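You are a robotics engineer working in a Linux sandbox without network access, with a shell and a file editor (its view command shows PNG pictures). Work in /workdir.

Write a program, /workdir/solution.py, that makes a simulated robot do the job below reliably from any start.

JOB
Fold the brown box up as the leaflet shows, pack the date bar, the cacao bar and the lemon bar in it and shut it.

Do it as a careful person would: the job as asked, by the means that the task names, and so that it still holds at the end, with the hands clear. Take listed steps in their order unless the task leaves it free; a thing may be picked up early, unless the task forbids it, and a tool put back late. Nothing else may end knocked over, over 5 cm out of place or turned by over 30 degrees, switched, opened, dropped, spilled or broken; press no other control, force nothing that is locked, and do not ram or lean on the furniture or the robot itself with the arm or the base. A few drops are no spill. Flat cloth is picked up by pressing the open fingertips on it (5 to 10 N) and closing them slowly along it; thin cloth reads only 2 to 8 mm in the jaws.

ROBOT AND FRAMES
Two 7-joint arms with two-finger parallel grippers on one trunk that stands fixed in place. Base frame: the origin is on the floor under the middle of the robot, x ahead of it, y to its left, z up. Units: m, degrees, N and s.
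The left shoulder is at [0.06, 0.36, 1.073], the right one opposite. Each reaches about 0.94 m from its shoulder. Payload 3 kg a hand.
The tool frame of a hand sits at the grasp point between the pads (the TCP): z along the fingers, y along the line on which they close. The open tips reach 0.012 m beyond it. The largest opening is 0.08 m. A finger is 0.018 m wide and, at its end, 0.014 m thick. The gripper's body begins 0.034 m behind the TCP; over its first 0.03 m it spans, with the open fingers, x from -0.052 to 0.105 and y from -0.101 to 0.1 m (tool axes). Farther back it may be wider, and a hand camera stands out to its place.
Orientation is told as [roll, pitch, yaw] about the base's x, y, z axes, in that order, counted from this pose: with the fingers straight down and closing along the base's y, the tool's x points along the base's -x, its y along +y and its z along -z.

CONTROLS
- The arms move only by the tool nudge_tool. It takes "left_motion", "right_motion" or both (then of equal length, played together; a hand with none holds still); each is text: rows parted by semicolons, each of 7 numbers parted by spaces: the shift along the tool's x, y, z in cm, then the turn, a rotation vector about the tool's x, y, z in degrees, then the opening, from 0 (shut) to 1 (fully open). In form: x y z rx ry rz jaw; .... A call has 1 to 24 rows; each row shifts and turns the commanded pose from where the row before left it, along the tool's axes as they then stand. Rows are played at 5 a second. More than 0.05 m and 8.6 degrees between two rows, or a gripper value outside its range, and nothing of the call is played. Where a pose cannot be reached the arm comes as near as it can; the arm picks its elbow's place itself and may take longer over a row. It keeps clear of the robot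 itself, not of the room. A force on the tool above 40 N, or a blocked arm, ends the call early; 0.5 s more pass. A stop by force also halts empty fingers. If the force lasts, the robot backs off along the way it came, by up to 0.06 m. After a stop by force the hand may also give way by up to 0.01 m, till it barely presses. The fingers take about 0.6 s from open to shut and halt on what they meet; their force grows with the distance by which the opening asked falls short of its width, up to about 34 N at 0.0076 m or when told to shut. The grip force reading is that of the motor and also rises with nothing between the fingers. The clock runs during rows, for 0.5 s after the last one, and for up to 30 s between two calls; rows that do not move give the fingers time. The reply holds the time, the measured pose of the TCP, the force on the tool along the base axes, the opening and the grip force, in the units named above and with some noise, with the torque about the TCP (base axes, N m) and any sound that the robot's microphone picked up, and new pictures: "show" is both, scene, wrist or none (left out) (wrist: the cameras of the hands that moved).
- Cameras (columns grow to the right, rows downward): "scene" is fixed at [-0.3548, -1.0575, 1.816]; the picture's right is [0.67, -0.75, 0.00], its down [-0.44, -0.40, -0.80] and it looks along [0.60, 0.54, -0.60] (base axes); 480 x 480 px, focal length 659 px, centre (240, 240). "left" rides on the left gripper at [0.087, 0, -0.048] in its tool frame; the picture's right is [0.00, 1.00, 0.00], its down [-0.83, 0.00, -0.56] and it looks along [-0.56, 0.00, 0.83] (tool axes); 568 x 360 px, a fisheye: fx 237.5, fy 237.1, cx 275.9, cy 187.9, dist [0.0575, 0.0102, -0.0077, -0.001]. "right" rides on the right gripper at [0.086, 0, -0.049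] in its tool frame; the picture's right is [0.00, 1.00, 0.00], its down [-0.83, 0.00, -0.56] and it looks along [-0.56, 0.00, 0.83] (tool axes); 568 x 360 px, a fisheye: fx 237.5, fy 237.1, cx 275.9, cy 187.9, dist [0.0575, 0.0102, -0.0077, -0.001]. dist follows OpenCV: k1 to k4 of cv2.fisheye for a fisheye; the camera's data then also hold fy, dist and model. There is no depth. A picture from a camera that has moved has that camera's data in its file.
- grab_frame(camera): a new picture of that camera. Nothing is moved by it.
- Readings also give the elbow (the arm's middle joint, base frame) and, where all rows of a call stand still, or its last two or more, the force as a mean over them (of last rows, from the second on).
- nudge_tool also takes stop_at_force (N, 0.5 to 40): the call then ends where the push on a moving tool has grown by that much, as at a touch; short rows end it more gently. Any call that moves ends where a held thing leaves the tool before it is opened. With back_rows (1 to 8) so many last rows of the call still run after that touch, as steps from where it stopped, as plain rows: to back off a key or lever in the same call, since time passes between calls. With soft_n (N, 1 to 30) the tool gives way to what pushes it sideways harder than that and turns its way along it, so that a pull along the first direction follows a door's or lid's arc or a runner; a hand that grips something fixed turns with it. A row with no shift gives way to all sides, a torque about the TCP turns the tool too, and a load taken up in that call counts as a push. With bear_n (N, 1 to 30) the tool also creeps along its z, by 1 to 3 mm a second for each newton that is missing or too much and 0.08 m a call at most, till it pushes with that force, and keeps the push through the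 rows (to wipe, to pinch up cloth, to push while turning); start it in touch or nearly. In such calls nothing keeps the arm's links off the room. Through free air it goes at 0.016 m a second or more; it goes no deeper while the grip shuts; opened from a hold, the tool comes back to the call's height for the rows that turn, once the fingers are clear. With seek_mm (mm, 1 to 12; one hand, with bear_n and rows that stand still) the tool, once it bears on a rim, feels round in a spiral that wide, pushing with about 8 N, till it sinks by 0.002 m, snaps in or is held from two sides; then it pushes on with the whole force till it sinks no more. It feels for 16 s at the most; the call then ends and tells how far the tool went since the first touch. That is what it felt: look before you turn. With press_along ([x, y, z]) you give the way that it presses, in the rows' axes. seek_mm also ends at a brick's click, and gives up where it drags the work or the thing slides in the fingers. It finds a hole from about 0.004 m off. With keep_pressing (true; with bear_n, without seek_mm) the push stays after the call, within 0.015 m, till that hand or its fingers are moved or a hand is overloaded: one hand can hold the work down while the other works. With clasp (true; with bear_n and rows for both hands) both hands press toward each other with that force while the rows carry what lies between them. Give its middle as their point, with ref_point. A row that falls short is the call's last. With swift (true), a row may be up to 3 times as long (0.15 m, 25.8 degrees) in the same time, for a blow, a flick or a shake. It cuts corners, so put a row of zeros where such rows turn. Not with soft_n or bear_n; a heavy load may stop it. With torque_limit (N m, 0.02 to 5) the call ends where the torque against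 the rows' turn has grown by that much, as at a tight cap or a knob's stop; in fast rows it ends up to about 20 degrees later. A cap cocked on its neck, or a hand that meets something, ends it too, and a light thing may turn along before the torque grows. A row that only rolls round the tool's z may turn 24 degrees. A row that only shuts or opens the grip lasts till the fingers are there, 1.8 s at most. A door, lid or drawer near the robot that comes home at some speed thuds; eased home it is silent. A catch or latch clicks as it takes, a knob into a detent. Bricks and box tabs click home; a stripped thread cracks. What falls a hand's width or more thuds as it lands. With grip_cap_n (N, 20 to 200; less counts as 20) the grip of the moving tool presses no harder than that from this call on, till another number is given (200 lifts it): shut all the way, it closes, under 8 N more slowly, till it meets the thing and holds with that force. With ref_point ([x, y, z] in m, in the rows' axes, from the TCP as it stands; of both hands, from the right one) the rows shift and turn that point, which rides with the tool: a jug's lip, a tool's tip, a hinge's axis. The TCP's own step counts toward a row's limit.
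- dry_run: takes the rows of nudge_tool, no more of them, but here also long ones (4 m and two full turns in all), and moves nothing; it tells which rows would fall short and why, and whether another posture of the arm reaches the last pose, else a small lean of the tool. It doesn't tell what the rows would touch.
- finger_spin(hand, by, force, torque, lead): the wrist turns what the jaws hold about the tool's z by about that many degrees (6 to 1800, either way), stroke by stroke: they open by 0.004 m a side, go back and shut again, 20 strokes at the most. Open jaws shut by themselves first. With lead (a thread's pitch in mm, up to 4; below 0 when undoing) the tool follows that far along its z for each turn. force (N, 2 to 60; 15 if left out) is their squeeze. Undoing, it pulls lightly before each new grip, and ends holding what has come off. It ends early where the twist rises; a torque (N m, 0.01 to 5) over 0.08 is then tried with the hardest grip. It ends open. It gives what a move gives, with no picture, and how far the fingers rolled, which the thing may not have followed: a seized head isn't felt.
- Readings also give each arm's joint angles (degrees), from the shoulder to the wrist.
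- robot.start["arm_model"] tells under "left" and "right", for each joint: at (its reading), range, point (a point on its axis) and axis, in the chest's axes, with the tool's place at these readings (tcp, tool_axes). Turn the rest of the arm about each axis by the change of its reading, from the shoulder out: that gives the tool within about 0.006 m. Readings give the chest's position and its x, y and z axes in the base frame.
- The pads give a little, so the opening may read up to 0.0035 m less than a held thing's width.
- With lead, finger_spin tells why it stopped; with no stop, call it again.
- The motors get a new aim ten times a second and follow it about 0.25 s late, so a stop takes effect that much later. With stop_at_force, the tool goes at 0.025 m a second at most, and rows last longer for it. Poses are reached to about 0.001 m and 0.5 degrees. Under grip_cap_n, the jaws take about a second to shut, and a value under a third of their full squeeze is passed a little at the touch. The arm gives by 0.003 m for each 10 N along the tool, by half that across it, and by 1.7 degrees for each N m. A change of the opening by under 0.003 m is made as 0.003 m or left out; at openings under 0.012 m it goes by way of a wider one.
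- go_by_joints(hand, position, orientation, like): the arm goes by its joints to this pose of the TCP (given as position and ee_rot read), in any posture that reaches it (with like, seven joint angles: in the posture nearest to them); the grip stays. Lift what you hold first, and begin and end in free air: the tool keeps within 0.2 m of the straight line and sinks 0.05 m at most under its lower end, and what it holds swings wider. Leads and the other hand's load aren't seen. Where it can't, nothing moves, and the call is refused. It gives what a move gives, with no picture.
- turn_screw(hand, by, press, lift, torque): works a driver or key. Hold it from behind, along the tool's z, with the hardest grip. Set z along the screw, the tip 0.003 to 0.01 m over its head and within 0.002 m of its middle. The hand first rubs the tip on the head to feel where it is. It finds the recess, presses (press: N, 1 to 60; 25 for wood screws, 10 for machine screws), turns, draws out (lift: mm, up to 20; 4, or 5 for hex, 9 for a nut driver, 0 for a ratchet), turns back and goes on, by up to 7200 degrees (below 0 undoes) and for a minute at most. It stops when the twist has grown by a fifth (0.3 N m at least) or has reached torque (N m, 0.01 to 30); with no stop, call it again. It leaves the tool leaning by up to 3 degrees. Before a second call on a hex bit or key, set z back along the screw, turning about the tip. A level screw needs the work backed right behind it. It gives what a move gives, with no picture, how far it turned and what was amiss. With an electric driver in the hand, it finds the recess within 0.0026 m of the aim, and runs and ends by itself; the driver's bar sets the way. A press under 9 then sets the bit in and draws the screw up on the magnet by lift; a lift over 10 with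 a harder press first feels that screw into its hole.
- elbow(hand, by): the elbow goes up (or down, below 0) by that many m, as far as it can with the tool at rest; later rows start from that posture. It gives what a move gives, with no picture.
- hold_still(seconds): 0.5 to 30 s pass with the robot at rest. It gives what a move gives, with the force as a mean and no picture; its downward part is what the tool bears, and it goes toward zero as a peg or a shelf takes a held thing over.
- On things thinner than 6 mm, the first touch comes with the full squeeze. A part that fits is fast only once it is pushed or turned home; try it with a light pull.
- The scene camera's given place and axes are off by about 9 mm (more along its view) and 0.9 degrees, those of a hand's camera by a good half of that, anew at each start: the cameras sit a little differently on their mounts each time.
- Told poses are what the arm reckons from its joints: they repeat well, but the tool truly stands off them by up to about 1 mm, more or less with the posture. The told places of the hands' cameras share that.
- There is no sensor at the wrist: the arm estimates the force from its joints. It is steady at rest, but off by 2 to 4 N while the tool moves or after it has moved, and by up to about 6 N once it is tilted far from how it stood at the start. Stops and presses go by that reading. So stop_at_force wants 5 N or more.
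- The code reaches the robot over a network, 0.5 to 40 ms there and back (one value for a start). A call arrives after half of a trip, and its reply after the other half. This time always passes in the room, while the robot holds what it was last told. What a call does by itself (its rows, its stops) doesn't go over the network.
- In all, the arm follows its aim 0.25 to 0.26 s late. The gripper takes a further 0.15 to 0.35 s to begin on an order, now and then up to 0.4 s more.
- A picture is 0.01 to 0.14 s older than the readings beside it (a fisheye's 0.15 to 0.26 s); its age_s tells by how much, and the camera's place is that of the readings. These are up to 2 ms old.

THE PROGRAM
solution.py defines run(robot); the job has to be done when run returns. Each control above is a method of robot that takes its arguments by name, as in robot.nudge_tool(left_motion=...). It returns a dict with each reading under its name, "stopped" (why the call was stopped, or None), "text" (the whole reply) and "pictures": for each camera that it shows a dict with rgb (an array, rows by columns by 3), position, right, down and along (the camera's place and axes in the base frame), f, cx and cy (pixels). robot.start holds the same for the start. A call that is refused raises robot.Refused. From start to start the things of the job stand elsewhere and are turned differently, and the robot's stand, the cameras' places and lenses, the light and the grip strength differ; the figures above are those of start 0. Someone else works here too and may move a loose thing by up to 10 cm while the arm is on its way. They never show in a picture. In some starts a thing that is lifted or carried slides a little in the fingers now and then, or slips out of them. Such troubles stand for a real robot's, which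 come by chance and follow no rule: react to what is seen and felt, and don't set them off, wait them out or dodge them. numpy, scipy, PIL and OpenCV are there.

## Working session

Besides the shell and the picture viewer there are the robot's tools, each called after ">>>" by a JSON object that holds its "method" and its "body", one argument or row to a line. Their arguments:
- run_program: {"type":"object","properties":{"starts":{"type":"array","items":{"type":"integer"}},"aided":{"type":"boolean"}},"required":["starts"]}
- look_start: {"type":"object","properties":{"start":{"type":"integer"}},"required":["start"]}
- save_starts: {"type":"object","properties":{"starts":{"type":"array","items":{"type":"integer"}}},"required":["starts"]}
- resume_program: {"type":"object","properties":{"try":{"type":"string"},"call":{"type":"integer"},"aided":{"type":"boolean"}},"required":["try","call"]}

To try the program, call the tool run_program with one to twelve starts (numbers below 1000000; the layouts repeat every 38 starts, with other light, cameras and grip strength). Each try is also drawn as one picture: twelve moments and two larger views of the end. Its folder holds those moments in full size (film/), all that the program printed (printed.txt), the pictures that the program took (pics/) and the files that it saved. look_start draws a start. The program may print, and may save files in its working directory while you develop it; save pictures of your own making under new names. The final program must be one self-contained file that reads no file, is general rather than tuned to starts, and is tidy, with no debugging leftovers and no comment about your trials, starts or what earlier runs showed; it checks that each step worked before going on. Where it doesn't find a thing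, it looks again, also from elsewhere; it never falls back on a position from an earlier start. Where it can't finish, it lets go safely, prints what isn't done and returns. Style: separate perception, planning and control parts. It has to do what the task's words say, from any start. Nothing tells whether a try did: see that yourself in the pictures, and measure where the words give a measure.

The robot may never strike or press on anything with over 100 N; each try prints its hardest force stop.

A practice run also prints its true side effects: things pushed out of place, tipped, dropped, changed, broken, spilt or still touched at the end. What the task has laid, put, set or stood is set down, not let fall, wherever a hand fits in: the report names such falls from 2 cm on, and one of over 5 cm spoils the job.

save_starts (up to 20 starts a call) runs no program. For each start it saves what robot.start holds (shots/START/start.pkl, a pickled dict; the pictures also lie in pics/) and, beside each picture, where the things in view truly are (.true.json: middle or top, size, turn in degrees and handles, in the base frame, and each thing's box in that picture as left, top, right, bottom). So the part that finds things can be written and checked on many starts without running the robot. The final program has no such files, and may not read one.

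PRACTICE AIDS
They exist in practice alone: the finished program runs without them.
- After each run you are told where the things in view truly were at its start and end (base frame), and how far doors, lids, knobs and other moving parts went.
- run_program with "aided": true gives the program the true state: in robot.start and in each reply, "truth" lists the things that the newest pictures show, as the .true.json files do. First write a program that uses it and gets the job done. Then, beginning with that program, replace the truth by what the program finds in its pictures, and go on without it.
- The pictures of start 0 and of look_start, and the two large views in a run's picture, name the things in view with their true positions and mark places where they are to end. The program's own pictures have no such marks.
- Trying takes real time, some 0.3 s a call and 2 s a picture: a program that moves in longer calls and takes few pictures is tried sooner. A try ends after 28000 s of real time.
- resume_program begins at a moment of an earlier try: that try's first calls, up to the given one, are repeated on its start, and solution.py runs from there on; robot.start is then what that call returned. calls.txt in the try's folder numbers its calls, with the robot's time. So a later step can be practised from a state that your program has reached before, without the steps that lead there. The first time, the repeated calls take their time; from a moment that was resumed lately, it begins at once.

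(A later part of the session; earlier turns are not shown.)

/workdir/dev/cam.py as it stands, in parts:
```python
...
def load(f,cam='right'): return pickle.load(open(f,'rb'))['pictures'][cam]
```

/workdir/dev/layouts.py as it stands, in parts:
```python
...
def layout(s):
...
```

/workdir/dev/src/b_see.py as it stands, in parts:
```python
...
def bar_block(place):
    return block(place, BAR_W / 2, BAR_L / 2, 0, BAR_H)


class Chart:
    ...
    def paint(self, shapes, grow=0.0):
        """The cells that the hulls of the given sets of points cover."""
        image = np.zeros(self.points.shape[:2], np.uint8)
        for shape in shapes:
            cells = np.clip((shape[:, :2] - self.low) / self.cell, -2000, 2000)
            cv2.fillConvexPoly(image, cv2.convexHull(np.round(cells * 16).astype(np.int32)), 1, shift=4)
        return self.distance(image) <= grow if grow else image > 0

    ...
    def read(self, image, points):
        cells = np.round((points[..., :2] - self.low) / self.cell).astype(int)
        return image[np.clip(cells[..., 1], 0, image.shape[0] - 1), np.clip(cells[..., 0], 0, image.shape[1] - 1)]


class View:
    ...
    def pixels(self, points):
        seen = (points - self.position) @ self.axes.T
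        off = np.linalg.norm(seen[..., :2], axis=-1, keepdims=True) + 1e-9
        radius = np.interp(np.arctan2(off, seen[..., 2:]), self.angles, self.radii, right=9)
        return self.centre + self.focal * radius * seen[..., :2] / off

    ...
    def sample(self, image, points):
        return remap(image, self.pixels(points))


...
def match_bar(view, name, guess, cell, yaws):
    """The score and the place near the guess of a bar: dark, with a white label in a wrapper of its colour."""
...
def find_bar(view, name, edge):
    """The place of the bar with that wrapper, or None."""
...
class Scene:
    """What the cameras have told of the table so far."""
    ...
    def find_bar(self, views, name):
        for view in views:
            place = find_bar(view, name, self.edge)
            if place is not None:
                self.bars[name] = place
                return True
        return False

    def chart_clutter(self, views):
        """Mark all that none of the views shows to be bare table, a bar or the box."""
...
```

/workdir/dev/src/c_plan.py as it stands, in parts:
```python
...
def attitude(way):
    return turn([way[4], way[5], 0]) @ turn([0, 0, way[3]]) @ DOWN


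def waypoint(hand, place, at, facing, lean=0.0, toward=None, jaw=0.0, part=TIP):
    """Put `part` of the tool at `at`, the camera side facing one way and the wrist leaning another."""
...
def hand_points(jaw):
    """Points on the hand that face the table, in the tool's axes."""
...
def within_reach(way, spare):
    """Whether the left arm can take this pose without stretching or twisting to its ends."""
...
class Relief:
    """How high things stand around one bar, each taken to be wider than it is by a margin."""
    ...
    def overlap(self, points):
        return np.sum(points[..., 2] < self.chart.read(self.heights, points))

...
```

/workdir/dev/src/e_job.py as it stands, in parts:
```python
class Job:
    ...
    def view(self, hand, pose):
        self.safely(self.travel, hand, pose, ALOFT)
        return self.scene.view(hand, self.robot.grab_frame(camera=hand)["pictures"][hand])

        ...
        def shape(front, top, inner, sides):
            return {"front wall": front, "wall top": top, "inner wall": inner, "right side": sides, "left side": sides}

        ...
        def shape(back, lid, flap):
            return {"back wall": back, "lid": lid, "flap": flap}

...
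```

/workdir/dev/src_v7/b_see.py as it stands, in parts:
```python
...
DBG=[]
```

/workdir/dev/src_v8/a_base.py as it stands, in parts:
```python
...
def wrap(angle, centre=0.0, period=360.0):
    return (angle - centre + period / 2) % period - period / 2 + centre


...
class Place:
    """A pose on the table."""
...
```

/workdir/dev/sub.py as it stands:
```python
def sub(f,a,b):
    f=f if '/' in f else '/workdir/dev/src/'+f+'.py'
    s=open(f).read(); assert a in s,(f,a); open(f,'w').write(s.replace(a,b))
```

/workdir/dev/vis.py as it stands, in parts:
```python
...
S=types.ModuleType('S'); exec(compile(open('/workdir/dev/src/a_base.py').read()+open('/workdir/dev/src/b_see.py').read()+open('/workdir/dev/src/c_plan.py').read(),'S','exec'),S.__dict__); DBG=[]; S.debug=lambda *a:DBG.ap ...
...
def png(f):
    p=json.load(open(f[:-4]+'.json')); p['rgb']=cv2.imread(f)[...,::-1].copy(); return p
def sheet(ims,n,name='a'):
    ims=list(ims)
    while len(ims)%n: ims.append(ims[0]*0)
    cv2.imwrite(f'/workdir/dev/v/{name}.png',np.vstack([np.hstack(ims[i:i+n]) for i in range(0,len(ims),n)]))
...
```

View /workdir/runs/030_start3/film.png

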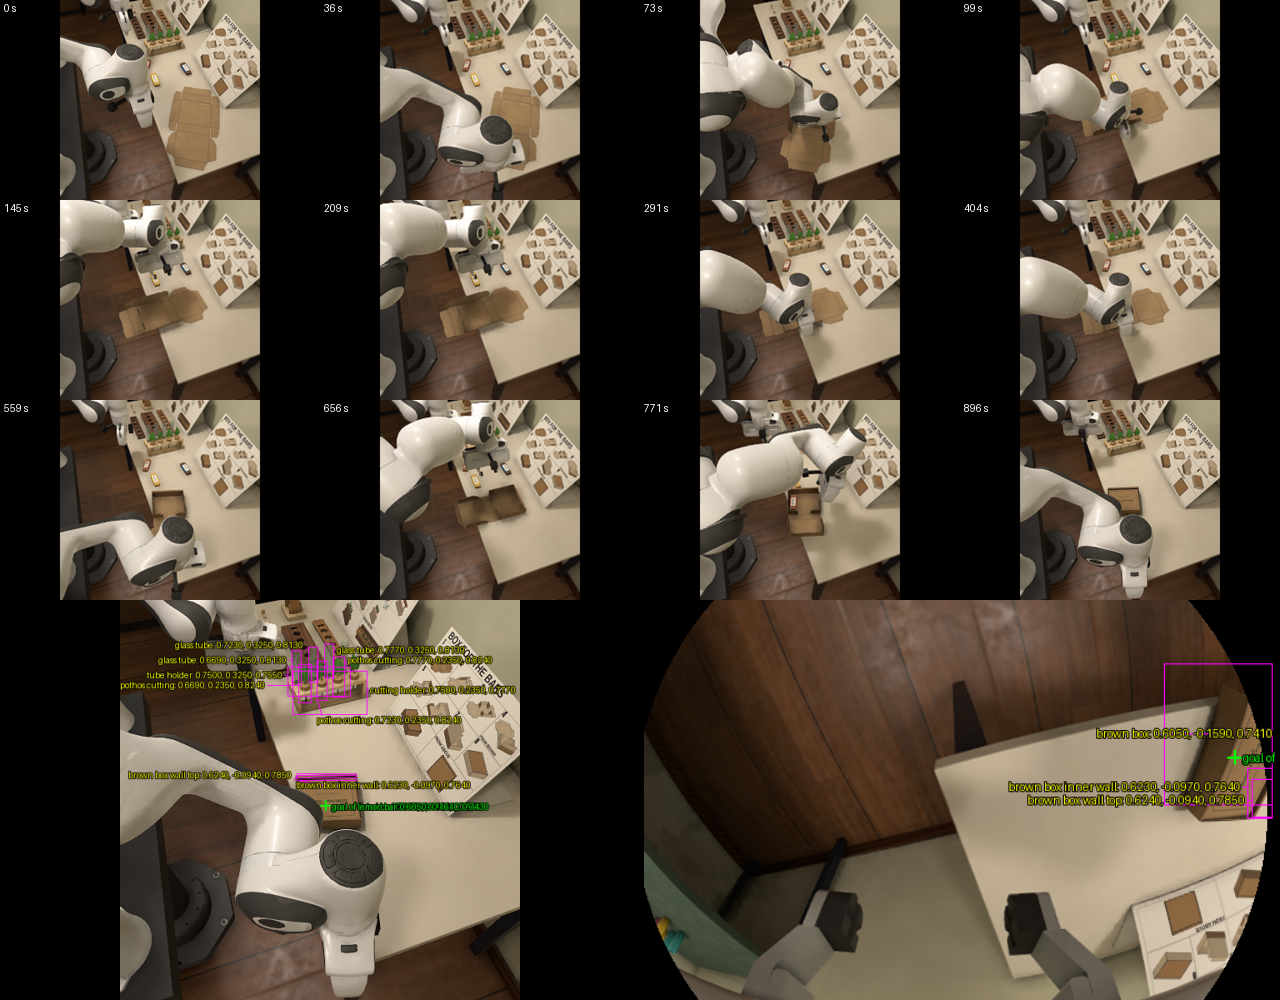

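```bash
cd /workdir/runs; sed -n '/== 2/,/== 5/p' 030_start1/printed.txt | grep -vE "^(swept|pinched|entered|lifted|over)" | sed 's/ | l e.*| r e[^F]*/ /; s/^ *//' | cut -c1-250
```

```text
== 2 folding up the second side t 74.1
gripped   t 81.7 F(-0.6 -2.3 3.1) w2.7 g44
carried   t 85.0 F(-1.3 -0.2 2.9) w2.7 g44
LOOK t 93 (530.8, -210.4, 269.9 deg) err(-0.2 1.6 -0.1)
. GOAL front (530.0, -200.0, 270.0 deg) ; areas [0.] ; share 0.87
gripped   t 100.3 F(0.5 -1.0 2.8) w2.5 g44
carried   t 101.2 F(0.2 -2.7 4.4) w2.5 g44
LOOK t 108 (529.6, -210.3, 270.0 deg) err(-0.4 1.7 -0.0)
. areas [0.] ; share 0.90
LOOK t 131 (530.4, -211.2, 270.8 deg) err(-0.6 1.8 -0.2)
. areas [    0. -3929. -3164.] ; share 0.87
== 3 turning in the ears t 131.2
gripped   t 138.6 F(-0.3 -1.3 4.3) w2.5 g44
carried   t 139.5 F(-1.4 -1.5 3.7) w2.7 g44
LOOK t 147 (530.0, -209.0, 269.8 deg) err(-0.0 1.0 -0.2)
. GOAL front (530.0, -200.0, 270.0 deg) ; areas [0.] ; share 0.90
gripped   t 158.3 F(-1.4 -0.2 1.0) w43.9 g0
LOOK t 178 (532.4, -208.4, 271.8 deg) err(0.4 1.6 -0.2)
. areas [    0.  -901. -1539.] ; share 0.82
gripped   t 185.8 F(-1.4 -0.3 3.9) w2.5 g44
carried   t 186.7 F(-0.1 -2.3 2.5) w2.5 g44
LOOK t 194 (529.8, -210.5, 270.0 deg) err(-0.2 1.5 -0.0)
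. GOAL front (530.0, -200.0, 270.0 deg) ; areas [0.] ; share 0.80
gripped   t 201.5 F(1.0 1.0 1.4) w2.5 g44
carried   t 202.4 F(-1.1 -1.3 3.5) w2.5 g43
LOOK t 209 (530.1, -210.7, 270.0 deg) err(0.1 1.3 -0.0) rfe=92/98/93
. areas [0.] ; share 0.82
> right hand out of reach, approached as far as the arm can: row 13 (row 13: joint 3, 7 at its end (1 is at the shoulder); short by 0.016 m and 6.0 degrees)
> HALT a pose is out of reach
LOOK t 232 (530.2, -210.7, 269.9 deg) err(0.2 1.3 -0.1)
. areas [  0. 349. 942.] ; share 0.81
gripped   t 239.7 F(-1.0 0.4 2.2) w2.7 g44
carried   t 240.7 F(0.5 -0.8 2.8) w2.5 g44
LOOK t 248 (529.6, -210.6, 270.1 deg) err(-0.4 1.4 0.1) rfe=92/99/93
. GOAL front (530.0, -200.0, 270.0 deg) ; areas [0.] ; share 0.84
gripped   t 255.5 F(-0.7 -1.1 3.7) w2.7 g44
carried   t 256.4 F(-0.2 -2.9 3.4) w2.5 g44
LOOK t 264 (530.4, -210.0, 270.0 deg) err(0.4 1.0 0.0) rfe=92/98/93
. areas [0.] ; share 0.82
gripped   t 271.5 F(-1.1 -0.5 2.0) w2.5 g44
LOOK t 295 (528.2, -208.3, 271.5 deg) err(0.2 1.7 -0.5)
. areas [    0.  -779. -1699.] ; share 0.86
gripped   t 303.6 F(-2.1 -1.4 3.2) w2.7 g44
carried   t 304.5 F(-1.3 -0.1 4.7) w2.5 g44
LOOK t 312 (530.3, -209.7, 270.1 deg) err(-0.7 1.3 0.1) rfe=92/98/93
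. GOAL front (530.0, -200.0, 270.0 deg) ; areas [0.] ; share 0.81
gripped   t 322.5 F(0.4 0.0 0.7) w43.5 g0
> right hand out of reach, approached as far as the arm can: row 8 (row 8: joint 3, 7 at its end (1 is at the shoulder); short by 0.01 m and 2.0 degrees)
> HALT a pose is out of reach
LOOK t 348 (511.1, -195.7, 271.7 deg) err(0.1 1.3 -0.3) rbe=40/29/28
. areas [   0.  297. -358.] ; share 0.83
gripped   t 355.7 F(-1.5 -2.6 3.2) w2.7 g44
carried   t 356.8 F(-1.8 -1.4 4.7) w2.7 g44
LOOK t 364 (529.4, -210.0, 270.2 deg) err(0.4 1.0 0.2) rfe=92/97/92 rbe=40/29/28
. GOAL front (530.0, -200.0, 270.0 deg) ; areas [0.] ; share 0.87
gripped   t 371.7 F(-0.4 -0.5 3.2) w2.7 g44
carried   t 372.8 F(-0.9 -1.1 3.7) w2.7 g44
LOOK t 380 (529.2, -210.0, 270.1 deg) err(0.2 1.0 0.1) rfe=92/97/92 rbe=40/28/28
. areas [0.] ; share 0.84
gripped   t 390.5 F(-1.1 -0.5 1.6) w44.1 g0
LOOK t 412 (527.3, -210.1, 268.6 deg) err(0.3 1.9 -0.4) rfe=92/97/92
. areas [    0.  -832. -1762.] ; share 0.87
gripped   t 419.4 F(0.1 -0.5 3.2) w2.5 g45
carried   t 420.4 F(-1.3 -2.2 4.4) w2.5 g44
LOOK t 427 (528.3, -210.4, 270.1 deg) err(-0.7 0.6 0.1) rfe=92/97/92
. GOAL front (530.0, -200.0, 270.0 deg) ; areas [0.] ; share 0.85
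gripped   t 434.8 F(-0.2 -1.2 3.9) w2.7 g44
carried   t 435.7 F(-1.7 -2.0 3.8) w2.5 g44
LOOK t 443 (529.5, -209.7, 270.1 deg) err(-0.5 1.3 0.1) rfe=92/98/92
. areas [0.] ; share 0.87
gripped   t 450.6 F(0.1 -0.6 1.6) w2.7 g44
LOOK t 475 (532.8, -206.5, 267.9 deg) err(-0.2 1.5 -0.1)
. areas [    0.  -559. -1285.] ; share 0.88
== 4 raising the front wall t 474.9
gripped   t 482.5 F(0.6 -0.9 1.3) w2.7 g44
LOOK t 508 (536.8, -203.9, 265.5 deg) err(-1.2 2.1 -0.5)
. GOAL front (530.0, -200.0, 270.0 deg) ; areas [    0. -6328.] ; share 0.86
== 5 rolling the front wall over the ears t 508.3
```

```bash
cd /workdir/runs; head -c 1200 030_start1/calls.txt; echo; cat ../dev/kin.py; python3 -c "
import pickle
a=pickle.load(open('/workdir/shots/1/start.pkl','rb'))['arm_model']
for h in a: print(h,[j['range'] for j in a[h]['joints']] if isinstance(a[h],dict) and 'joints' in a[h] else a[h])
"; cat 030_start1/pics/006_right.json | head -c 900
```

```text
1 1.7 s nudge_tool
2 2.6 s nudge_tool
3 4.8 s nudge_tool
4 5.7 s nudge_tool
5 5.7 s grab_frame
6 7.9 s nudge_tool
7 8.8 s nudge_tool
8 8.8 s grab_frame
9 11.8 s nudge_tool
10 12.8 s nudge_tool
11 12.8 s grab_frame
12 15.2 s nudge_tool
13 16.1 s nudge_tool
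14 18.2 s nudge_tool
15 19.1 s nudge_tool
16 19.1 s grab_frame
17 21.3 s nudge_tool
18 22.2 s nudge_tool
19 22.2 s grab_frame
20 25.1 s nudge_tool
21 26.1 s nudge_tool
22 26.1 s grab_frame
23 27.5 s nudge_tool
24 28.4 s nudge_tool
25 28.4 s grab_frame
26 29.6 s nudge_tool
27 30.5 s nudge_tool
28 30.5 s grab_frame
29 33.4 s nudge_tool
30 34.3 s nudge_tool
31 37.4 s nudge_tool
32 38.7 s nudge_tool
33 40.2 s nudge_tool
34 43.6 s nudge_tool
35 44.3 s nudge_tool
36 46.6 s nudge_tool
37 47.5 s nudge_tool
38 47.5 s grab_frame
39 51.7 s nudge_tool
40 53.0 s nudge_tool
41 55.3 s nudge_tool
42 56.6 s nudge_tool
43 59.0 s nudge_tool
44 60.7 s nudge_tool
45 62.2 s nudge_tool
46 63.5 s nudge_tool
47 64.4 s nudge_tool
48 67.5 s nudge_tool
49 68.5 s nudge_tool
50 73.2 s nudge_tool
51 74.1 s nudge_tool
52 74.1 s grab_frame
53 77.6 s nudge_tool
54 78.6 s nudge_tool
55 81.7 s nudge_tool
56 85.0 s nudge_tool
57 88.2 s nudge_tool
58 91.9 s nudge_tool
import numpy as np
from scipy.spatial.transform import Rotation as Rot
LO=np.radians([-164,-99,-164,6,-164,-33,-209.]); HI=np.radians([164,99,164,174,164,179,119.])
def zero(h):
    s=1 if h=='right' else -1
    S=np.array([0.06,-0.36*s,1.073])
    P=S+np.array([[0,0,0],[0,0,0],[0,0,.316],[.0825,0,.316],[0,0,.7],[0,0,.7],[-.088,0,.7]])
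    A=np.array([[0,0,s],[0,1,0],[0,0,s],[0,1,0],[0,0,s],[0,1,0],[0,0,s]],float)
    return P,A,S+[-.088,0,.907],np.eye(3)
Z={h:zero(h) for h in('left','right')}
def rodr(a,t):
    K=np.array([[0,-a[2],a[1]],[a[2],0,-a[0]],[-a[1],a[0],0]]); return np.eye(3)+np.sin(t)*K+(1-np.cos(t))*K@K
def fk(h,q):
    P,A,tcp,R0=Z[h]; R=np.eye(3); t=np.zeros(3); ps=[];ax=[];Ts=[]
    for i in range(7):
        ps.append(R@P[i]+t); ax.append(R@A[i]); Q=rodr(A[i],q[i]); t=R@(P[i]-Q@P[i])+t; R=R@Q; Ts.append((R,t))
    p=R@tcp+t; ps=np.array(ps); ax=np.array(ax)
    J=np.vstack([np.cross(ax,p-ps).T,ax.T])
    return p,R@R0,J,Ts
def ik(h,q,p,R,it=30,bias=0.02):
    q=q.copy(); w=np.array([1,1,1,.3,.3,.3])
    for k in range(it):
        pc,Rc,J,_=fk(h,q); e=np.r_[p-pc,Rot.from_matrix(R@Rc.T).as_rotvec()]
        if k and np.abs(e).max()<1e-6: break
        Jw=J*w[:,None]; lam=1e-5+0.02*np.linalg.norm(e*w)**1.
        lam=min(lam,2e-3)
        free=np.ones(7)
        for _ in range(3):
            Jf=Jw*free; Ji=Jf.T@np.linalg.inv(Jf@Jf.T+lam*np.eye(6)); dq=Ji@(e*w)
            if k==0:
                g=np.zeros(7); g[2]=-q[2]*bias; g[4]=-q[4]*bias*.3
                dq+=(np.eye(7)-Ji@Jf)@g*free
            bad=((q+dq<LO)|(q+dq>HI))&(free>0)
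            if not bad.any(): break
            free[bad]=0
        m=np.abs(dq).max()
        if m>0.2: dq*=0.2/m
        q=np.clip(q+dq,LO,HI)
    pc,Rc,J,_=fk(h,q)
    return q,np.linalg.norm(p-pc),np.degrees(Rot.from_matrix(R@Rc.T).magnitude())
if __name__=='__main__':
    import pickle
    np.set_printoptions(precision=4,suppress=True,linewidth=160)
    d=pickle.load(open('/workdir/shots/0/start.pkl','rb'))
    for h in Z:
        m=d['arm_model'][h]; p,R,J,_=fk(h,np.radians(m['at'])); print(p-[0,0,1.073]-m['tcp'],'\n',R.T-m['tool_axes'],'\n',np.abs(J[3:].T-m['axis']).max())
    from lib1 import *
    d=pickle.load(open('/workdir/shots/1/start.pkl','rb'))
    Rb=rot('z',176); o=np.array([.642,-.163,.74])
    q=np.radians(d['left_joint angles']); q,e,er=ik('left',q,o+Rb@[-.03,-.06,.015],Rb@frame([0,0,-1],[0,-1,0]),200)
    print(np.degrees(q),e,er); J=fk('left',q)[2]
    C=J@np.diag(1/np.array([600,600,600,600,250,150,50.]))@J.T
    print(C[:3,:3]@[-8,7.7,29.8]*1000,'measured 2.5 -1.8 18.3'); print(C[:3,:3]*1000,np.degrees(np.diag(C)[3:]))
    q=np.radians(d['right_joint angles']);J=fk('right',q)[2];C=J@np.diag(1/np.array([600,600,600,600,250,150,50.]))@J.T;print(C[:3,:3]*1000,np.degrees(np.diag(C)[3:]))
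left {'at': [9.96, -5.45, 8.03, 139.11, 1.0, 46.29, 17.16], 'range': [[-164.0, 164.0], [-99.0, 99.0], [-164.0, 164.0], [6.0, 174.0], [-164.0, 164.0], [-33.0, 179.0], [-209.0, 119.0]], 'point': [[0.06, 0.36, 0.0], [0.06, 0.36, 0.0], [0.0305, 0.3652, 0.3146], [0.1086, 0.3398, 0.3223], [0.4277, 0.2392, 0.1166], [0.4277, 0.2392, 0.1166], [0.5117, 0.2132, 0.0096]], 'axis': [[0.0, 0.0, -1.0], [0.173, 0.9849, 0.0], [0.0935, -0.0164, -0.9955], [0.3083, 0.9512, 0.0133], [-0.6904, 0.2141, 0.6911], [0.2969, 0.9549, 0.0007], [-0.0002, -0.0006, 1.0]], 'slides': [False, False, False, False, False, False, False], 'tcp': [0.5117, 0.2132, -0.0904], 'tool_axes': [[-1.0, 0.0019, -0.0002], [0.0019, 1.0, 0.0006], [0.0002, 0.0006, -1.0]]}
right {'at': [18.56, 1.35, 5.37, 132.67, -0.21, 46.03, 24.02], 'range': [[-164.0, 164.0], [-99.0, 99.0], [-164.0, 164.0], [6.0, 174.0], [-164.0, 164.0], [-33.0, 179.0], [-209.0, 119.0]], 'point': [[0.06, -0.36, 0.0], [0.06, -0.36, 0.0], [0.067, -0.3576, 0.3159], [0.1424, -0.3242, 0.314], [0.4471, -0.1885, 0.1065], [0.4471, -0.1885, 0.1065], [0.5274, -0.1527, -0.0005]], 'axis': [[0.0, 0.0, 1.0], [-0.3183, 0.948, 0.0], [0.0223, 0.0075, 0.9997], [-0.4056, 0.9141, 0.0022], [0.6568, 0.2931, -0.6947], [-0.4079, 0.913, -0.0004], [-0.0005, -0.0007, -1.0]], 'slides': [False, False, False, False, False, False, False], 'tcp': [0.5273, -0.1527, -0.1005], 'tool_axes': [[-1.0, -0.0009, 0.0005], [-0.0009, 1.0, -0.0007], [-0.0005, -0.0007, -1.0]]}
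{"position": [0.6312, -0.1285, 1.03], "right": [0.8216, 0.5701, 0.0046], "down": [0.5556, -0.8024, 0.2174], "along": [0.1276, -0.1761, -0.976], "f": 237.5, "cx": 275.9, "cy": 187.9, "fy": 237.1, "dist": [0.0575, 0.0102, -0.0077, -0.001], "model": "fisheye", "age_s": 0.238}
```

```bash
cd /workdir/runs; cat > /tmp/f.sh <<'EOF'
sed -E 's/\| l e\(([^)]*)\) F\(([^)]*)\) w([^ ]*) g[0-9]+ \| r e\(([^)]*)\) F\(([^)]*)\) w([^ ]*) g[0-9]+/l(\2) w\3 r(\5) w\6/; s/^ *//; s/ deg//g; s/  +/ /g' | cut -c1-${W:-200}
EOF
grep -B5 -A3 "the arm would" 030_start3/printed.txt | bash /tmp/f.sh; echo; grep -B8 -A4 "stopped in row 6" 030_start1/printed.txt | bash /tmp/f.sh; echo; sed -n '/== 5/,/== 6/p' 030_start1/printed.txt | bash /tmp/f.sh
```

```text
LOOK t 53 (614.6, -239.9, 152.3) err(-0.4 0.1 0.3)
. GOAL side (602.1, -234.4, 150.5) ; areas [0.] ; share 0.94
entered t 64.4 l(-0.4 1.1 0.5) w0.0 r(-4.1 3.2 19.6) w0.0
lifted t 66.1 l(-3.4 2.8 0.9) w0.0 r(2.5 0.1 17.0) w0.0
over t 67.6 l(-7.7 4.1 2.9) w0.0 r(3.6 0.2 16.3) w0.0
> left hand out of reach, approached as far as the arm can: row 4 (row 4: the arm would meet the other arm; short by 0.033 m and 0.0rees)
> HALT a pose is out of reach
LOOK t 86 (618.1, -241.1, 151.7) err(-0.9 -0.1 -0.3)
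. areas [ 0. -3552. -2618.] ; share 0.95

. areas [ 0. -324.] ; share 0.94
entered t 645.9 l(0.1 2.2 -0.4) w0.0 r(-6.9 -1.6 25.4) w0.0
lifted t 647.6 l(0.5 9.9 -0.4) w0.0 r(-4.0 -5.0 23.8) w0.0
over t 649.8 l(-2.8 15.3 13.6) w0.0 r(-4.0 -5.4 22.7) w0.0
LOOK t 659 (710.5, -201.3, 89.5) err(-0.5 0.7 -0.5) f=61/62/0
. GOAL lid (710.0, -200.0, 90.0) ; areas [ 0. -2561. -2655.] ; share 0.94
entered t 669.4 l(-3.7 4.1 14.1) w0.0 r(-0.3 -0.9 0.3) w0.0
lifted t 671.2 l(-1.8 6.4 15.8) w0.0 r(-1.0 -6.6 0.0) w0.0
> stopped in row 6 (left hand): the force on the tool passed its limit at 40 N (the readings are from after the stop); the commanded pose is now the measured one
> HALT stopped in row 6 (left hand): the force on the tool passed its limit at 40 N (the readings are from after the stop); the commanded pose is now the measured one
LOOK t 689 (716.5, -194.4, 84.1) err(0.5 0.6 0.1) f=61/59/0 lw=89/72/0
. GOAL lid (710.0, -200.0, 90.0) ; areas [ 0. -357. -562.] ; share 0.92
== 7 raising the back wall t 689.2
gripped t 696.9 l(-0.5 0.4 0.9) w0.0 r(0.0 -1.2 1.0) w2.5

== 5 rolling the front wall over the ears t 508.3
gripped t 515.6 l(-0.7 -0.3 0.4) w0.0 r(0.1 -0.5 3.5) w2.5
carried t 518.9 l(-0.2 0.0 0.0) w0.0 r(-0.2 -0.1 4.0) w2.7
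LOOK t 526 (621.3, -186.7, 164.1) err(0.3 1.3 0.1)
. GOAL roll (630.0, -190.0, 165.0) ; areas [0.] ; share 0.91
gripped t 533.8 l(0.3 -0.5 0.2) w0.0 r(0.0 -1.1 1.4) w2.7
upright t 535.3 l(-0.1 0.5 -0.1) w0.0 r(-1.3 -1.0 8.1) w2.5
lifted t 542.2 l(1.7 3.5 -0.2) w31.0 r(-0.9 -1.3 6.6) w2.5
over t 544.4 l(0.0 9.5 9.3) w30.8 r(-1.5 -3.4 8.8) w2.7
freed t 547.4 l(0.3 5.0 7.6) w31.2 r(-0.7 -2.2 0.3) w29.5
gripped t 553.0 l(-0.6 2.0 8.9) w31.5 r(3.5 -2.2 1.6) w2.7
upright t 554.8 l(-0.5 2.2 7.8) w31.4 r(1.7 -1.2 2.2) w2.5
over t 555.5 l(-2.1 -0.1 9.4) w31.5 r(2.3 -2.2 3.0) w2.5
freed t 557.4 l(-1.5 -0.2 9.8) w31.5 r(-0.6 -0.4 0.1) w29.5
gripped t 563.0 l(-1.3 -0.3 7.5) w31.5 r(1.5 -0.5 0.7) w2.7
upright t 564.0 l(0.3 0.5 5.2) w31.4 r(0.2 1.3 6.1) w2.5
freed t 566.5 l(0.5 0.3 4.7) w31.4 r(1.2 -1.7 2.1) w29.5
down t 571.8 l(1.0 -0.3 5.7) w31.4 r(-0.4 -0.1 0.2) w29.5
pinched t 574.6 l(0.4 -0.1 1.3) w9.3 r(-0.4 -0.1 0.2) w29.5
sunk t 576.8 l(-6.2 5.8 23.5) w9.1 r(-0.4 0.0 0.3) w29.5
open t 578.9 l(0.3 0.1 -1.1) w30.2 r(-0.8 -0.2 0.8) w29.5
> heard: click, click
seat t 582.5 l(-5.6 4.2 22.4) w0.0 r(-1.8 -0.7 0.9) w29.5
LOOK t 592 (623.0, -184.3, 164.2) err(-1.0 0.7 0.2) rs=90/91/68
. areas [ 0. -14888. -22817. -23229.] ; share 0.95
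== 6 folding the lid's flap and wings t 591.9
```

```bash
cd /workdir/runs; ls 030_start1/film; for s in 1 3 11 37 8; do sed -n '/== 6/,/== 7/p' 030_start$s/printed.txt | grep -E "^(entered|lifted|over)" | tail -3 | cut -c1-150; done; grep -n "" 030_start1/calls.txt | sed -n '340,362p' | tr '\n' ' '
```

```text
00_0s.png
01_37s.png
02_79s.png
03_119s.png
04_167s.png
05_236s.png
06_294s.png
07_411s.png
08_570s.png
09_706s.png
10_827s.png
11_937s.png
over      t 649.8 | l e(1.5 5.2 7.0) F(-2.8 15.3 13.6) w0.0 g32 | r e(2.0 -2.1 8.8) F(-4.0 -5.4 22.7) w0.0 g32
entered   t 669.4 | l e(1.3 -1.4 9.2) F(-3.7 4.1 14.1) w0.0 g32 | r e(-0.4 0.0 0.2) F(-0.3 -0.9 0.3) w0.0 g34
lifted    t 671.2 | l e(2.9 0.4 9.9) F(-1.8 6.4 15.8) w0.0 g32 | r e(-0.4 -2.0 -0.2) F(-1.0 -6.6 0.0) w0.0 g33
entered   t 641.9 | l e(0.1 -1.3 9.5) F(-5.8 3.1 18.6) w0.0 g21 | r e(-1.0 -1.8 0.1) F(1.5 0.5 2.8) w0.0 g15
lifted    t 643.6 | l e(1.7 -0.2 9.6) F(-1.8 4.0 18.6) w0.0 g20 | r e(-0.3 -2.1 -0.6) F(0.4 -3.3 -1.4) w0.0 g16
over      t 645.7 | l e(1.8 0.1 9.6) F(-1.2 4.8 18.4) w0.0 g20 | r e(0.8 -6.0 5.7) F(-3.2 -12.8 20.4) w0.0 g15
entered   t 631.8 | l e(1.1 -1.2 9.8) F(-5.9 3.0 17.4) w0.0 g25 | r e(-0.2 -0.1 0.5) F(1.0 -2.3 -0.5) w0.0 g26
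lifted    t 633.5 | l e(1.6 -0.6 10.6) F(-6.4 3.2 19.0) w0.0 g24 | r e(-0.2 -1.7 -0.3) F(1.3 -5.6 -3.6) w0.0 g27
over      t 635.7 | l e(3.1 0.4 10.3) F(-2.1 5.0 17.4) w0.0 g25 | r e(0.2 -6.2 7.1) F(-3.0 -16.4 17.2) w0.0 g26
entered   t 747.6 | l e(0.9 -1.6 9.5) F(-4.5 1.7 19.7) w0.0 g17 | r e(-0.7 -0.2 0.3) F(-1.2 -0.6 -1.4) w0.0 g18
lifted    t 749.3 | l e(2.2 -0.7 9.9) F(-3.2 4.1 19.9) w0.0 g17 | r e(-0.4 -1.2 -0.6) F(-3.5 -5.1 -3.7) w0.0 g18
over      t 751.4 | l e(2.5 -0.1 10.1) F(-1.4 5.1 19.7) w0.0 g17 | r e(0.0 -6.5 6.6) F(-5.3 -17.2 16.6) w0.0 g18
entered   t 733.5 | l e(1.3 -1.4 9.0) F(-6.7 1.3 16.0) w0.0 g22 | r e(-0.7 0.7 0.3) F(-1.7 -1.2 1.3) w0.0 g24
lifted    t 735.2 | l e(2.6 -0.5 9.4) F(-3.7 1.5 16.6) w0.0 g22 | r e(-0.2 -1.2 -0.0) F(-1.5 -5.3 -1.4) w0.0 g24
over      t 737.3 | l e(2.9 -0.1 9.6) F(-2.6 3.3 15.4) w0.0 g22 | r e(0.5 -6.4 6.6) F(-5.4 -16.3 17.7) w0.0 g23
340:340 654.9 s nudge_tool 341:341 655.8 s nudge_tool 342:342 658.5 s nudge_tool 343:343 659.4 s nudge_tool 344:344 659.4 s grab_frame 345:345 662.0 s nudge_tool 346:346 663.3 s nudge_tool 347:347 665.6 s nudge_tool 348:348 666.9 s nudge_tool 349:349 669.4 s nudge_tool 350:350 671.2 s nudge_tool 351:351 672.7 s nudge_tool 352:352 674.2 s nudge_tool 353:353 675.6 s nudge_tool 354:354 677.9 s nudge_tool 355:355 679.4 s nudge_tool 356:356 680.9 s nudge_tool 357:357 683.0 s nudge_tool 358:358 685.3 s nudge_tool 359:359 686.2 s nudge_tool 360:360 688.3 s nudge_tool 361:361 689.2 s nudge_tool 362:362 689.3 s grab_frame 
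```

```bash
cd /workdir/dev; cat > off.py <<'EOF'
from vis import *
import os
def scene(run,k):
    aim,post,s=pickle.load(open(f'/workdir/runs/{run}/state_{k}.pkl','rb')); sc=S.Scene(); s['box']=s['box'] and S.Place(*s['box']); s['bars']={n:S.Place(*b) for n,b in s['bars'].items()}; sc.__dict__.update(s); return sc
def pics(run,hand): return sorted(glob.glob(f'/workdir/runs/{run}/pics/*_{hand}.png'))
def cmap(sc,views):
    ch=sc.chart; top=[v.sample(v.rgb,ch.points)*(v.sample(v.valid,ch.points)[...,None]*.6+.4) for v in views]
    im=top[-1][...,::-1].astype(np.uint8).copy(); im[sc.clutter>0]=im[sc.clutter>0]*.4+np.array([0,0,150])
    im[ch.paint([S.bar_block(b) for b in sc.bars.values()])]=(0,255,0)
    return cv2.resize(np.rot90(im)[:,::-1].copy(),None,fx=1.6,fy=1.6,interpolation=cv2.INTER_NEAREST)
EOF
cat > t.py <<'EOF'
from off import *
out=[];raw=[]
for run,sl in (('030_start8',slice(-3,None)),('030_start37',None),('030_start11',slice(-3,None))):
    sc=scene(run,8); P=pics(run,'left'); print([os.path.basename(p)[:3] for p in P])
    P=P[sl] if sl else P[6:9]
    views=[sc.view('left',png(p)) for p in P]
    sc.chart_clutter(views); out.append(cmap(sc,views))
    if run=='030_start8': raw=[cv2.resize(cv2.imread(p),(482,305)) for p in P]
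a=np.hstack(out); b=np.hstack(raw); w=min(a.shape[1],b.shape[1]); cv2.imwrite('v/a.png',np.vstack([a[:,:w],b[:,:w]]))
EOF
python3 t.py
```

```text
['000', '019', '023', '026', '030', '033', '471', '474', '477']
['000', '019', '022', '026', '029', '033', '478', '481', '484', '487', '519']
['000', '022', '026', '029', '033', '036', '415', '418', '421']
```

View /workdir/dev/v/a.png

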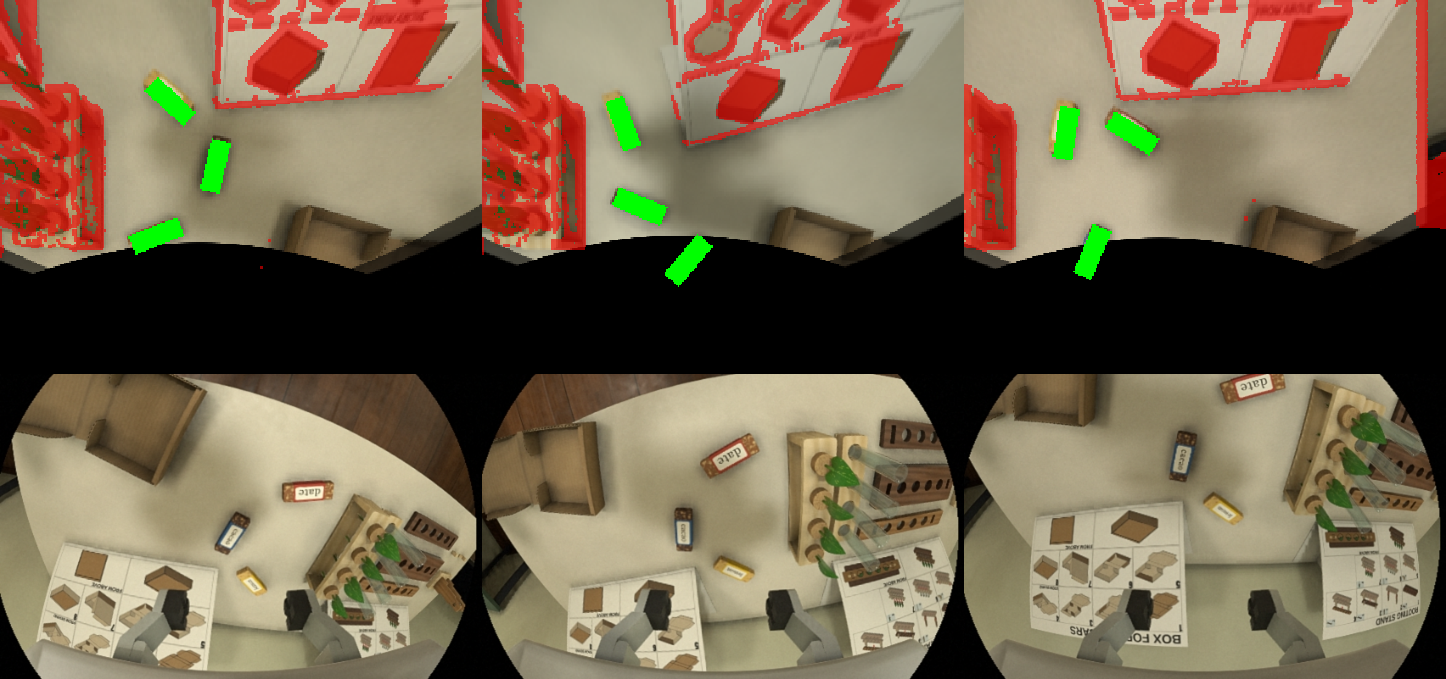

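```bash
cd /workdir/dev; cat > t.py <<'EOF'
from off import *
import time
run='030_start37'; sc=scene(run,8); views=[sc.view('left',png(p)) for p in pics(run,'left')[6:9]]
sc.chart_clutter(views); sc.bars={'lemon':S.Place(868,187.5,110)}
bar=sc.bars['lemon']
for margin in (4,1):
    R=S.Relief(sc,'lemon',margin); n=0;nr=0; best=[]
    for lean in (10,18,26,34):
        for toward,corner in ((0,S.OUTER_CORNER),(180,(-7.5,0,12)),(90,(0,-13,12)),(270,(0,13,12))):
            for facing in range(-30,270,15):
                p=S.waypoint('left',S.ROOM,(*bar.xy,16),facing,lean,facing+toward,part=corner)
                r=S.within_reach(p,margin); pts=p[:3]+S.hand_points(0)@S.attitude(p).T; o=R.overlap(pts)
                if r: best.append((int(o),lean,toward,facing,pts[pts[:,2]<R.chart.read(R.heights,pts)].mean(0).round() if o else None))
    print(margin,len(best),sorted(best,key=lambda b:b[0])[:8])
ch=sc.chart
for x in range(820,1000,21): 
    col=ch.points[:,0,1][sc.clutter[:,(x-400)//3]>0]; print(x,col[(col>0)&(col<188)].max(initial=-1),col[col>188].min(initial=999))
EOF
python3 t.py; python3 - <<'EOF'
import json,glob
for s in (37,8,11,13,1,3,30):
    T={}
    for f in glob.glob(f'/workdir/shots/{s}/pics/*.true.json'):
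        for t in json.load(open(f))['things']: T[t['name']]=t
    print(s,{k:(v.get('centre'),v.get('size'),v.get('yaw')) for k,v in T.items() if 'leaf' in k})
EOF
```

```text
4 57 [(3, 18, 270, 255, array([837., 251., 161.])), (4, 34, 90, 135, array([800., 213.,  98.])), (8, 26, 90, 120, array([811., 268.,  74.])), (8, 34, 90, 120, array([804., 265.,  72.])), (9, 26, 270, 255, array([820., 232., 126.])), (9, 34, 0, 225, array([861., 122.,  91.])), (9, 34, 180, 45, array([861., 122.,  91.])), (11, 26, 90, 105, array([833., 274.,  73.]))]
1 63 [(2, 18, 270, 255, array([834., 252., 181.])), (3, 34, 90, 135, array([801., 200., 105.])), (5, 26, 270, 255, array([816., 219., 140.])), (6, 34, 0, 225, array([875., 118.,  87.])), (6, 34, 180, 45, array([875., 118.,  87.])), (7, 34, 90, 120, array([801., 267.,  71.])), (7, 34, 270, 255, array([807., 232., 135.])), (8, 26, 90, 120, array([811., 268.,  74.]))]
820 -1.0 258.0
841 39.0 258.0
862 -1.0 258.0
883 87.0 261.0
904 93.0 270.0
925 3.0 309.0
946 87.0 378.0
967 66.0 375.0
988 66.0 375.0
37 {}
8 {}
11 {}
13 {}
1 {}
3 {}
30 {}
```

```bash
cd /workdir/runs; cat 030_start*/printed.txt | grep -A1 LOOK | grep -oE "share [0-9.]+" | awk '{print $2}' | sort -n | uniq -c | awk '{printf "%s:%s ", $2,$1}'; echo; cat 030_start*/printed.txt | grep LOOK | grep -oE "[a-z]+=[0-9]+/[0-9]+/[0-9None]+" | sort | uniq -c | awk '{printf "%s(%s) ", $2,$1}'; echo; cat 030_start*/printed.txt | grep -oE "err\([^)]*\)" | tr -d 'er()' | awk '{n++; for(i=1;i<=3;i++){a=$i<0?-$i:$i; s[i]+=$i; if(a>m[i]&&a<3)m[i]=a}} END{print n,s[1]/n,s[2]/n,s[3]/n,m[1],m[2],m[3]}'; grep -h -B1 "areas \[ *0\. *-[0-9]*\.\]" 030_start*/printed.txt | grep -oE "areas \[ *0\. *-[0-9]{3}\.\]"; sed -n '/== 8/,/== 9/p' 030_start3/printed.txt | bash /tmp/f.sh | grep -v "^BARS"; grep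 -h "BARS" 030_start13/printed.txt
```

```text
0.41:2 0.47:1 0.52:5 0.54:2 0.55:1 0.56:1 0.63:1 0.80:3 0.81:4 0.82:5 0.83:4 0.84:5 0.85:9 0.86:14 0.87:14 0.88:16 0.89:17 0.90:18 0.91:19 0.92:12 0.93:11 0.94:12 0.95:7 0.96:8 0.97:1 0.98:8 0.99:2 
bw=87/82/48(1) bw=87/87/48(1) f=61/59/0(3) f=61/61/0(3) f=61/62/0(5) f=61/64/0(1) f=84/84/61(3) fw=38/36/0(1) fw=38/37/32(1) fw=38/38/0(4) fw=38/38/32(1) fw=38/38/34(1) fw=38/39/0(1) fw=38/40/0(1) fw=38/42/0(1) fw=89/96/89(1) l=94/88/22(1) l=94/94/22(1) lw=89/67/66(1) lw=89/69/66(3) lw=89/70/66(1) lw=89/72/0(1) lw=89/89/0(2) lw=89/89/60(2) lw=89/90/0(2) rbe=40/27/27(2) rbe=40/28/27(2) rbe=40/28/28(3) rbe=40/29/27(1) rbe=40/29/28(3) rfe=92/91/0(3) rfe=92/92/0(10) rfe=92/93/0(5) rfe=92/95/0(4) rfe=92/96/0(7) rfe=92/96/91(1) rfe=92/96/92(1) rfe=92/96/94(2) rfe=92/97/0(5) rfe=92/97/92(4) rfe=92/97/93(4) rfe=92/97/94(4) rfe=92/98/92(1) rfe=92/98/93(3) rfe=92/99/93(1) rs=68/72/69(1) rs=90/90/68(1) rs=90/91/68(2) 
191 0.0204188 0.506806 -0.0198953 2.5 2.2 0.8
areas [   0. -324.]
areas [   0. -226.]
areas [   0. -490.]
areas [   0. -319.]
== 8 packing the bars t 707.3
. bar date 1.34 0.271 True (597.5, 132.5, 150.0) ; bar cacao 1.37 0.174 True (811.5, 27.5, 2.5) ; bar lemon 1.13 0.229 True (610.0, -10.5, 0.0)
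pressed t 728.0 l(-1.5 0.5 5.2) w0.0 r(0.5 1.1 1.7) w56.3
pulled t 731.3 l(-1.8 -0.7 5.9) w0.0 r(1.4 2.0 1.1) w56.3
. PULL date [602. 135. 29. 30. 5. -9. 0.] (687.5, 72.5, 150.0) ; bar date 1.35 0.244 True (683.5, 76.5, 148.5)
picked t 746.1 l(1.9 -0.2 -0.5) w31.3 r(0.9 3.0 1.9) w56.3
over t 750.6 l(0.6 0.1 -0.9) w31.2 r(0.9 3.5 1.5) w56.3
placed t 755.8 l(-0.2 -0.8 -0.7) w40.2 r(1.2 3.1 1.5) w56.3
shoved t 763.7 l(0.5 -0.1 -1.6) w0.0 r(1.1 3.3 0.5) w56.3
LOOK t 772 (604.0, -161.1, 163.3) err(0.0 0.9 0.3)
. areas [0.] ; share 0.92
. bar date 0.9 0.334 True (549.0, -148.5, 154.0)
pressed t 785.2 l(-0.9 0.6 5.1) w0.0 r(0.3 1.7 1.1) w56.3
pulled t 787.0 l(2.9 0.0 5.0) w0.0 r(0.3 2.0 1.1) w56.3
. PULL cacao [814. 25. 30. -45. -13. -13. 0.] (766.5, 42.5, 2.5) ; bar cacao 1.31 0.234 True (766.0, 45.0, 1.5)
picked t 797.8 l(0.2 -1.1 -0.3) w31.6 r(0.6 2.9 0.4) w56.3
over t 803.0 l(1.0 -0.7 -1.2) w31.6 r(2.6 2.8 0.7) w56.3
placed t 808.1 l(1.1 0.1 -0.3) w39.6 r(2.7 2.7 0.6) w56.3
shoved t 816.0 l(0.4 0.0 -1.2) w0.0 r(0.9 1.7 0.6) w56.3
LOOK t 825 (603.8, -161.6, 163.4) err(-0.2 0.4 0.4)
. areas [0.] ; share 0.92
. bar cacao 1.02 0.275 True (656.5, -178.5, 168.5)
. bar lemon 1.25 0.247 True (610.0, -8.0, 0.0)
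picked t 839.3 l(1.5 -0.5 -0.2) w31.9 r(1.5 3.2 0.5) w56.3
over t 843.6 l(0.4 0.4 0.1) w31.9 r(1.2 3.1 0.6) w56.3
placed t 848.6 l(0.6 -0.3 -1.2) w39.8 r(1.5 2.9 0.7) w56.3
LOOK t 856 (603.7, -161.8, 163.3) err(-0.3 0.2 0.3)
. areas [0.] ; share 0.94
. bar lemon 0.8 0.28 True (602.5, -166.0, 161.5)
== 9 shutting the lid t 855.7
    BARS d(597.0, -36.0, 75.5 deg)e(0.0 -1.0 -0) c(870.0, 84.0, 74.5 deg)e(0.0 -1.0 -0) l(717.5, 3.5, 11.5 deg)e(0.5 1.5 2)
```

```bash
cd /workdir/dev; cat > t.py <<'EOF'
from off import *
out=[]
for run,k in (('030_start1',-4),('030_start3',-2),('030_start37',-1),('030_start37',-2)):
    sc=scene(run,8); P=pics(run,'right')
    if run=='030_start1': P=[p for p in P if int(os.path.basename(p)[:3])<465]; k=-1
    v=sc.view('right',png(P[k])); print(P[k]); c=v.pixels(np.r_[sc.box.xy,20]).astype(int)
    im=v.rgb[max(0,c[1]-75):c[1]+75,c[0]-90:c[0]+90,::-1].astype(np.uint8); out.append(cv2.resize(im,(360,300),interpolation=cv2.INTER_CUBIC))
sheet(out,4)
EOF
python3 t.py
```

```text
/workdir/runs/030_start1/pics/434_right.png
/workdir/runs/030_start3/pics/502_right.png
/workdir/runs/030_start37/pics/538_right.png
/workdir/runs/030_start37/pics/507_right.png
```

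View /workdir/dev/v/a.png

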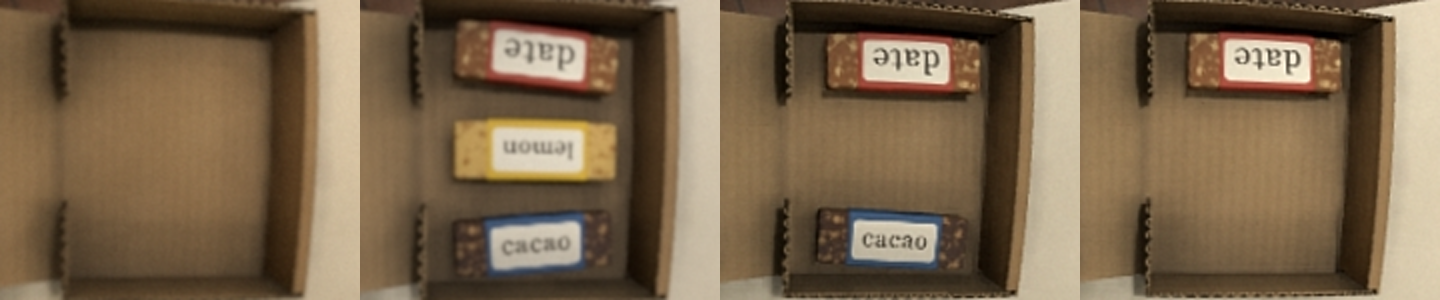

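```bash
cd /workdir/dev; cat > /tmp/p.py <<'EOF'
import sys; sys.path.insert(0,'/workdir/dev')
from sub import sub
sub('b_see','''def match_bar(view, name, guess, cell, yaws):
    """The score and the place near the guess of a bar: dark, with a white label in a wrapper of its colour."""''','''def match_bar(view, name, guess, cell, yaws):
    """The score and the place near the guess of a bar, which has a white label in a wrapper of its colour."""''')
sub('b_see','''        rim, rest, label, around = (part / part.sum() for part in (wrapper & ~label, body & ~label, label, around))
        return bar.yaw, [rim - (label + around) / 2, (label + around) / 2 - rest]

    layers = [view.sample(view.evidence[name].clip(0), chart.points), view.sample(view.white, chart.points)]
''','''        rim, rest, label, around = (part / part.sum() for part in (wrapper & ~label, body & ~label, label, around))
        return bar.yaw, [rim - (label + around) / 2, (label - rim) * KW, (around - rest) * KT]

    layers = [view.sample(image, chart.points) for image in (view.evidence[name].clip(0), view.white, view.evidence["table"].clip(0))]
''')
EOF
python3 /tmp/p.py; cat > t.py <<'EOF'
from off import *
import re,sys
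S.KW,S.KT=map(float,sys.argv[1:3])
E=[]
for s in (1,3,11,37,13,8):
    run='030_start%d'%s; sc=scene(run,1); B=layout(s)[1]
    for p in pics(run,'left')[3:6]:
        v=sc.view('left',png(p))
        for n in S.BAR_NAMES:
            DBG.clear(); b=S.find_bar(v,n,530)
            if b is not None: E.append([*(b.xy-B[n][:2]),S.wrap(b.yaw-B[n][2],0,180),DBG[-1][2]])
E=np.array(E); print(len(E),np.abs(E[:,:3]).mean(0).round(2),np.sort(np.abs(E[:,:3]),0)[-3:].T.round(1).tolist(),E[:,3].min())
for run,k,T in (('030_start3',-2,dict(date=(552,-145,159),cacao=(657,-177,167),lemon=(604,-161,163))),('030_start37',-1,dict(date=(553,-130,165),cacao=(656,-164,161))),('030_start37',-2,dict(date=(553,-130,165)))):
    v=scene(run,8).view('right',png(pics(run,'right')[k]))
    for n,t in T.items():
        DBG.clear(); b=S.find_bar(v,n,530); print(n,b and ((b.xy-t[:2]).round(),round(S.wrap(b.yaw-t[2],0,180))),DBG[-1][2:4],end=' | ')
print()
EOF
export OMP_NUM_THREADS=1; (python3 t.py 0.7 0.3 > /tmp/a.txt & python3 t.py 1 0.6 > /tmp/b.txt; wait); cat /tmp/a.txt /tmp/b.txt
```

```text
40 [ 4.09 30.62  3.05] [[3.5, 47.5, 74.5], [3.5, 584.5, 598.5], [32.0, 32.0, 32.0]] 0.88
date (array([-2., -2.]), 0) (1.42, 0.339) | cacao (array([-2., -2.]), 2) (1.01, 0.271) | lemon (array([-2., -4.]), 0) (1.09, 0.283) | date (array([0., 2.]), 1) (1.39, 0.352) | cacao (array([2., 0.]), 0) (1.07, 0.29) | date (array([1., 4.]), 1) (1.36, 0.348) | 
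40 [ 3.98 30.54  3.12] [[2.5, 46.5, 74.5], [3.5, 584.5, 598.5], [32.0, 32.0, 32.0]] 1.15
date (array([-2., -2.]), 0) (1.73, 0.339) | cacao (array([-2., -6.]), 0) (1.14, 0.278) | lemon (array([-2., -4.]), 0) (1.28, 0.283) | date (array([0., 2.]), 1) (1.68, 0.352) | cacao (array([ 0., -3.]), 0) (1.22, 0.291) | date (array([0., 2.]), -5) (1.66, 0.342) | 
```

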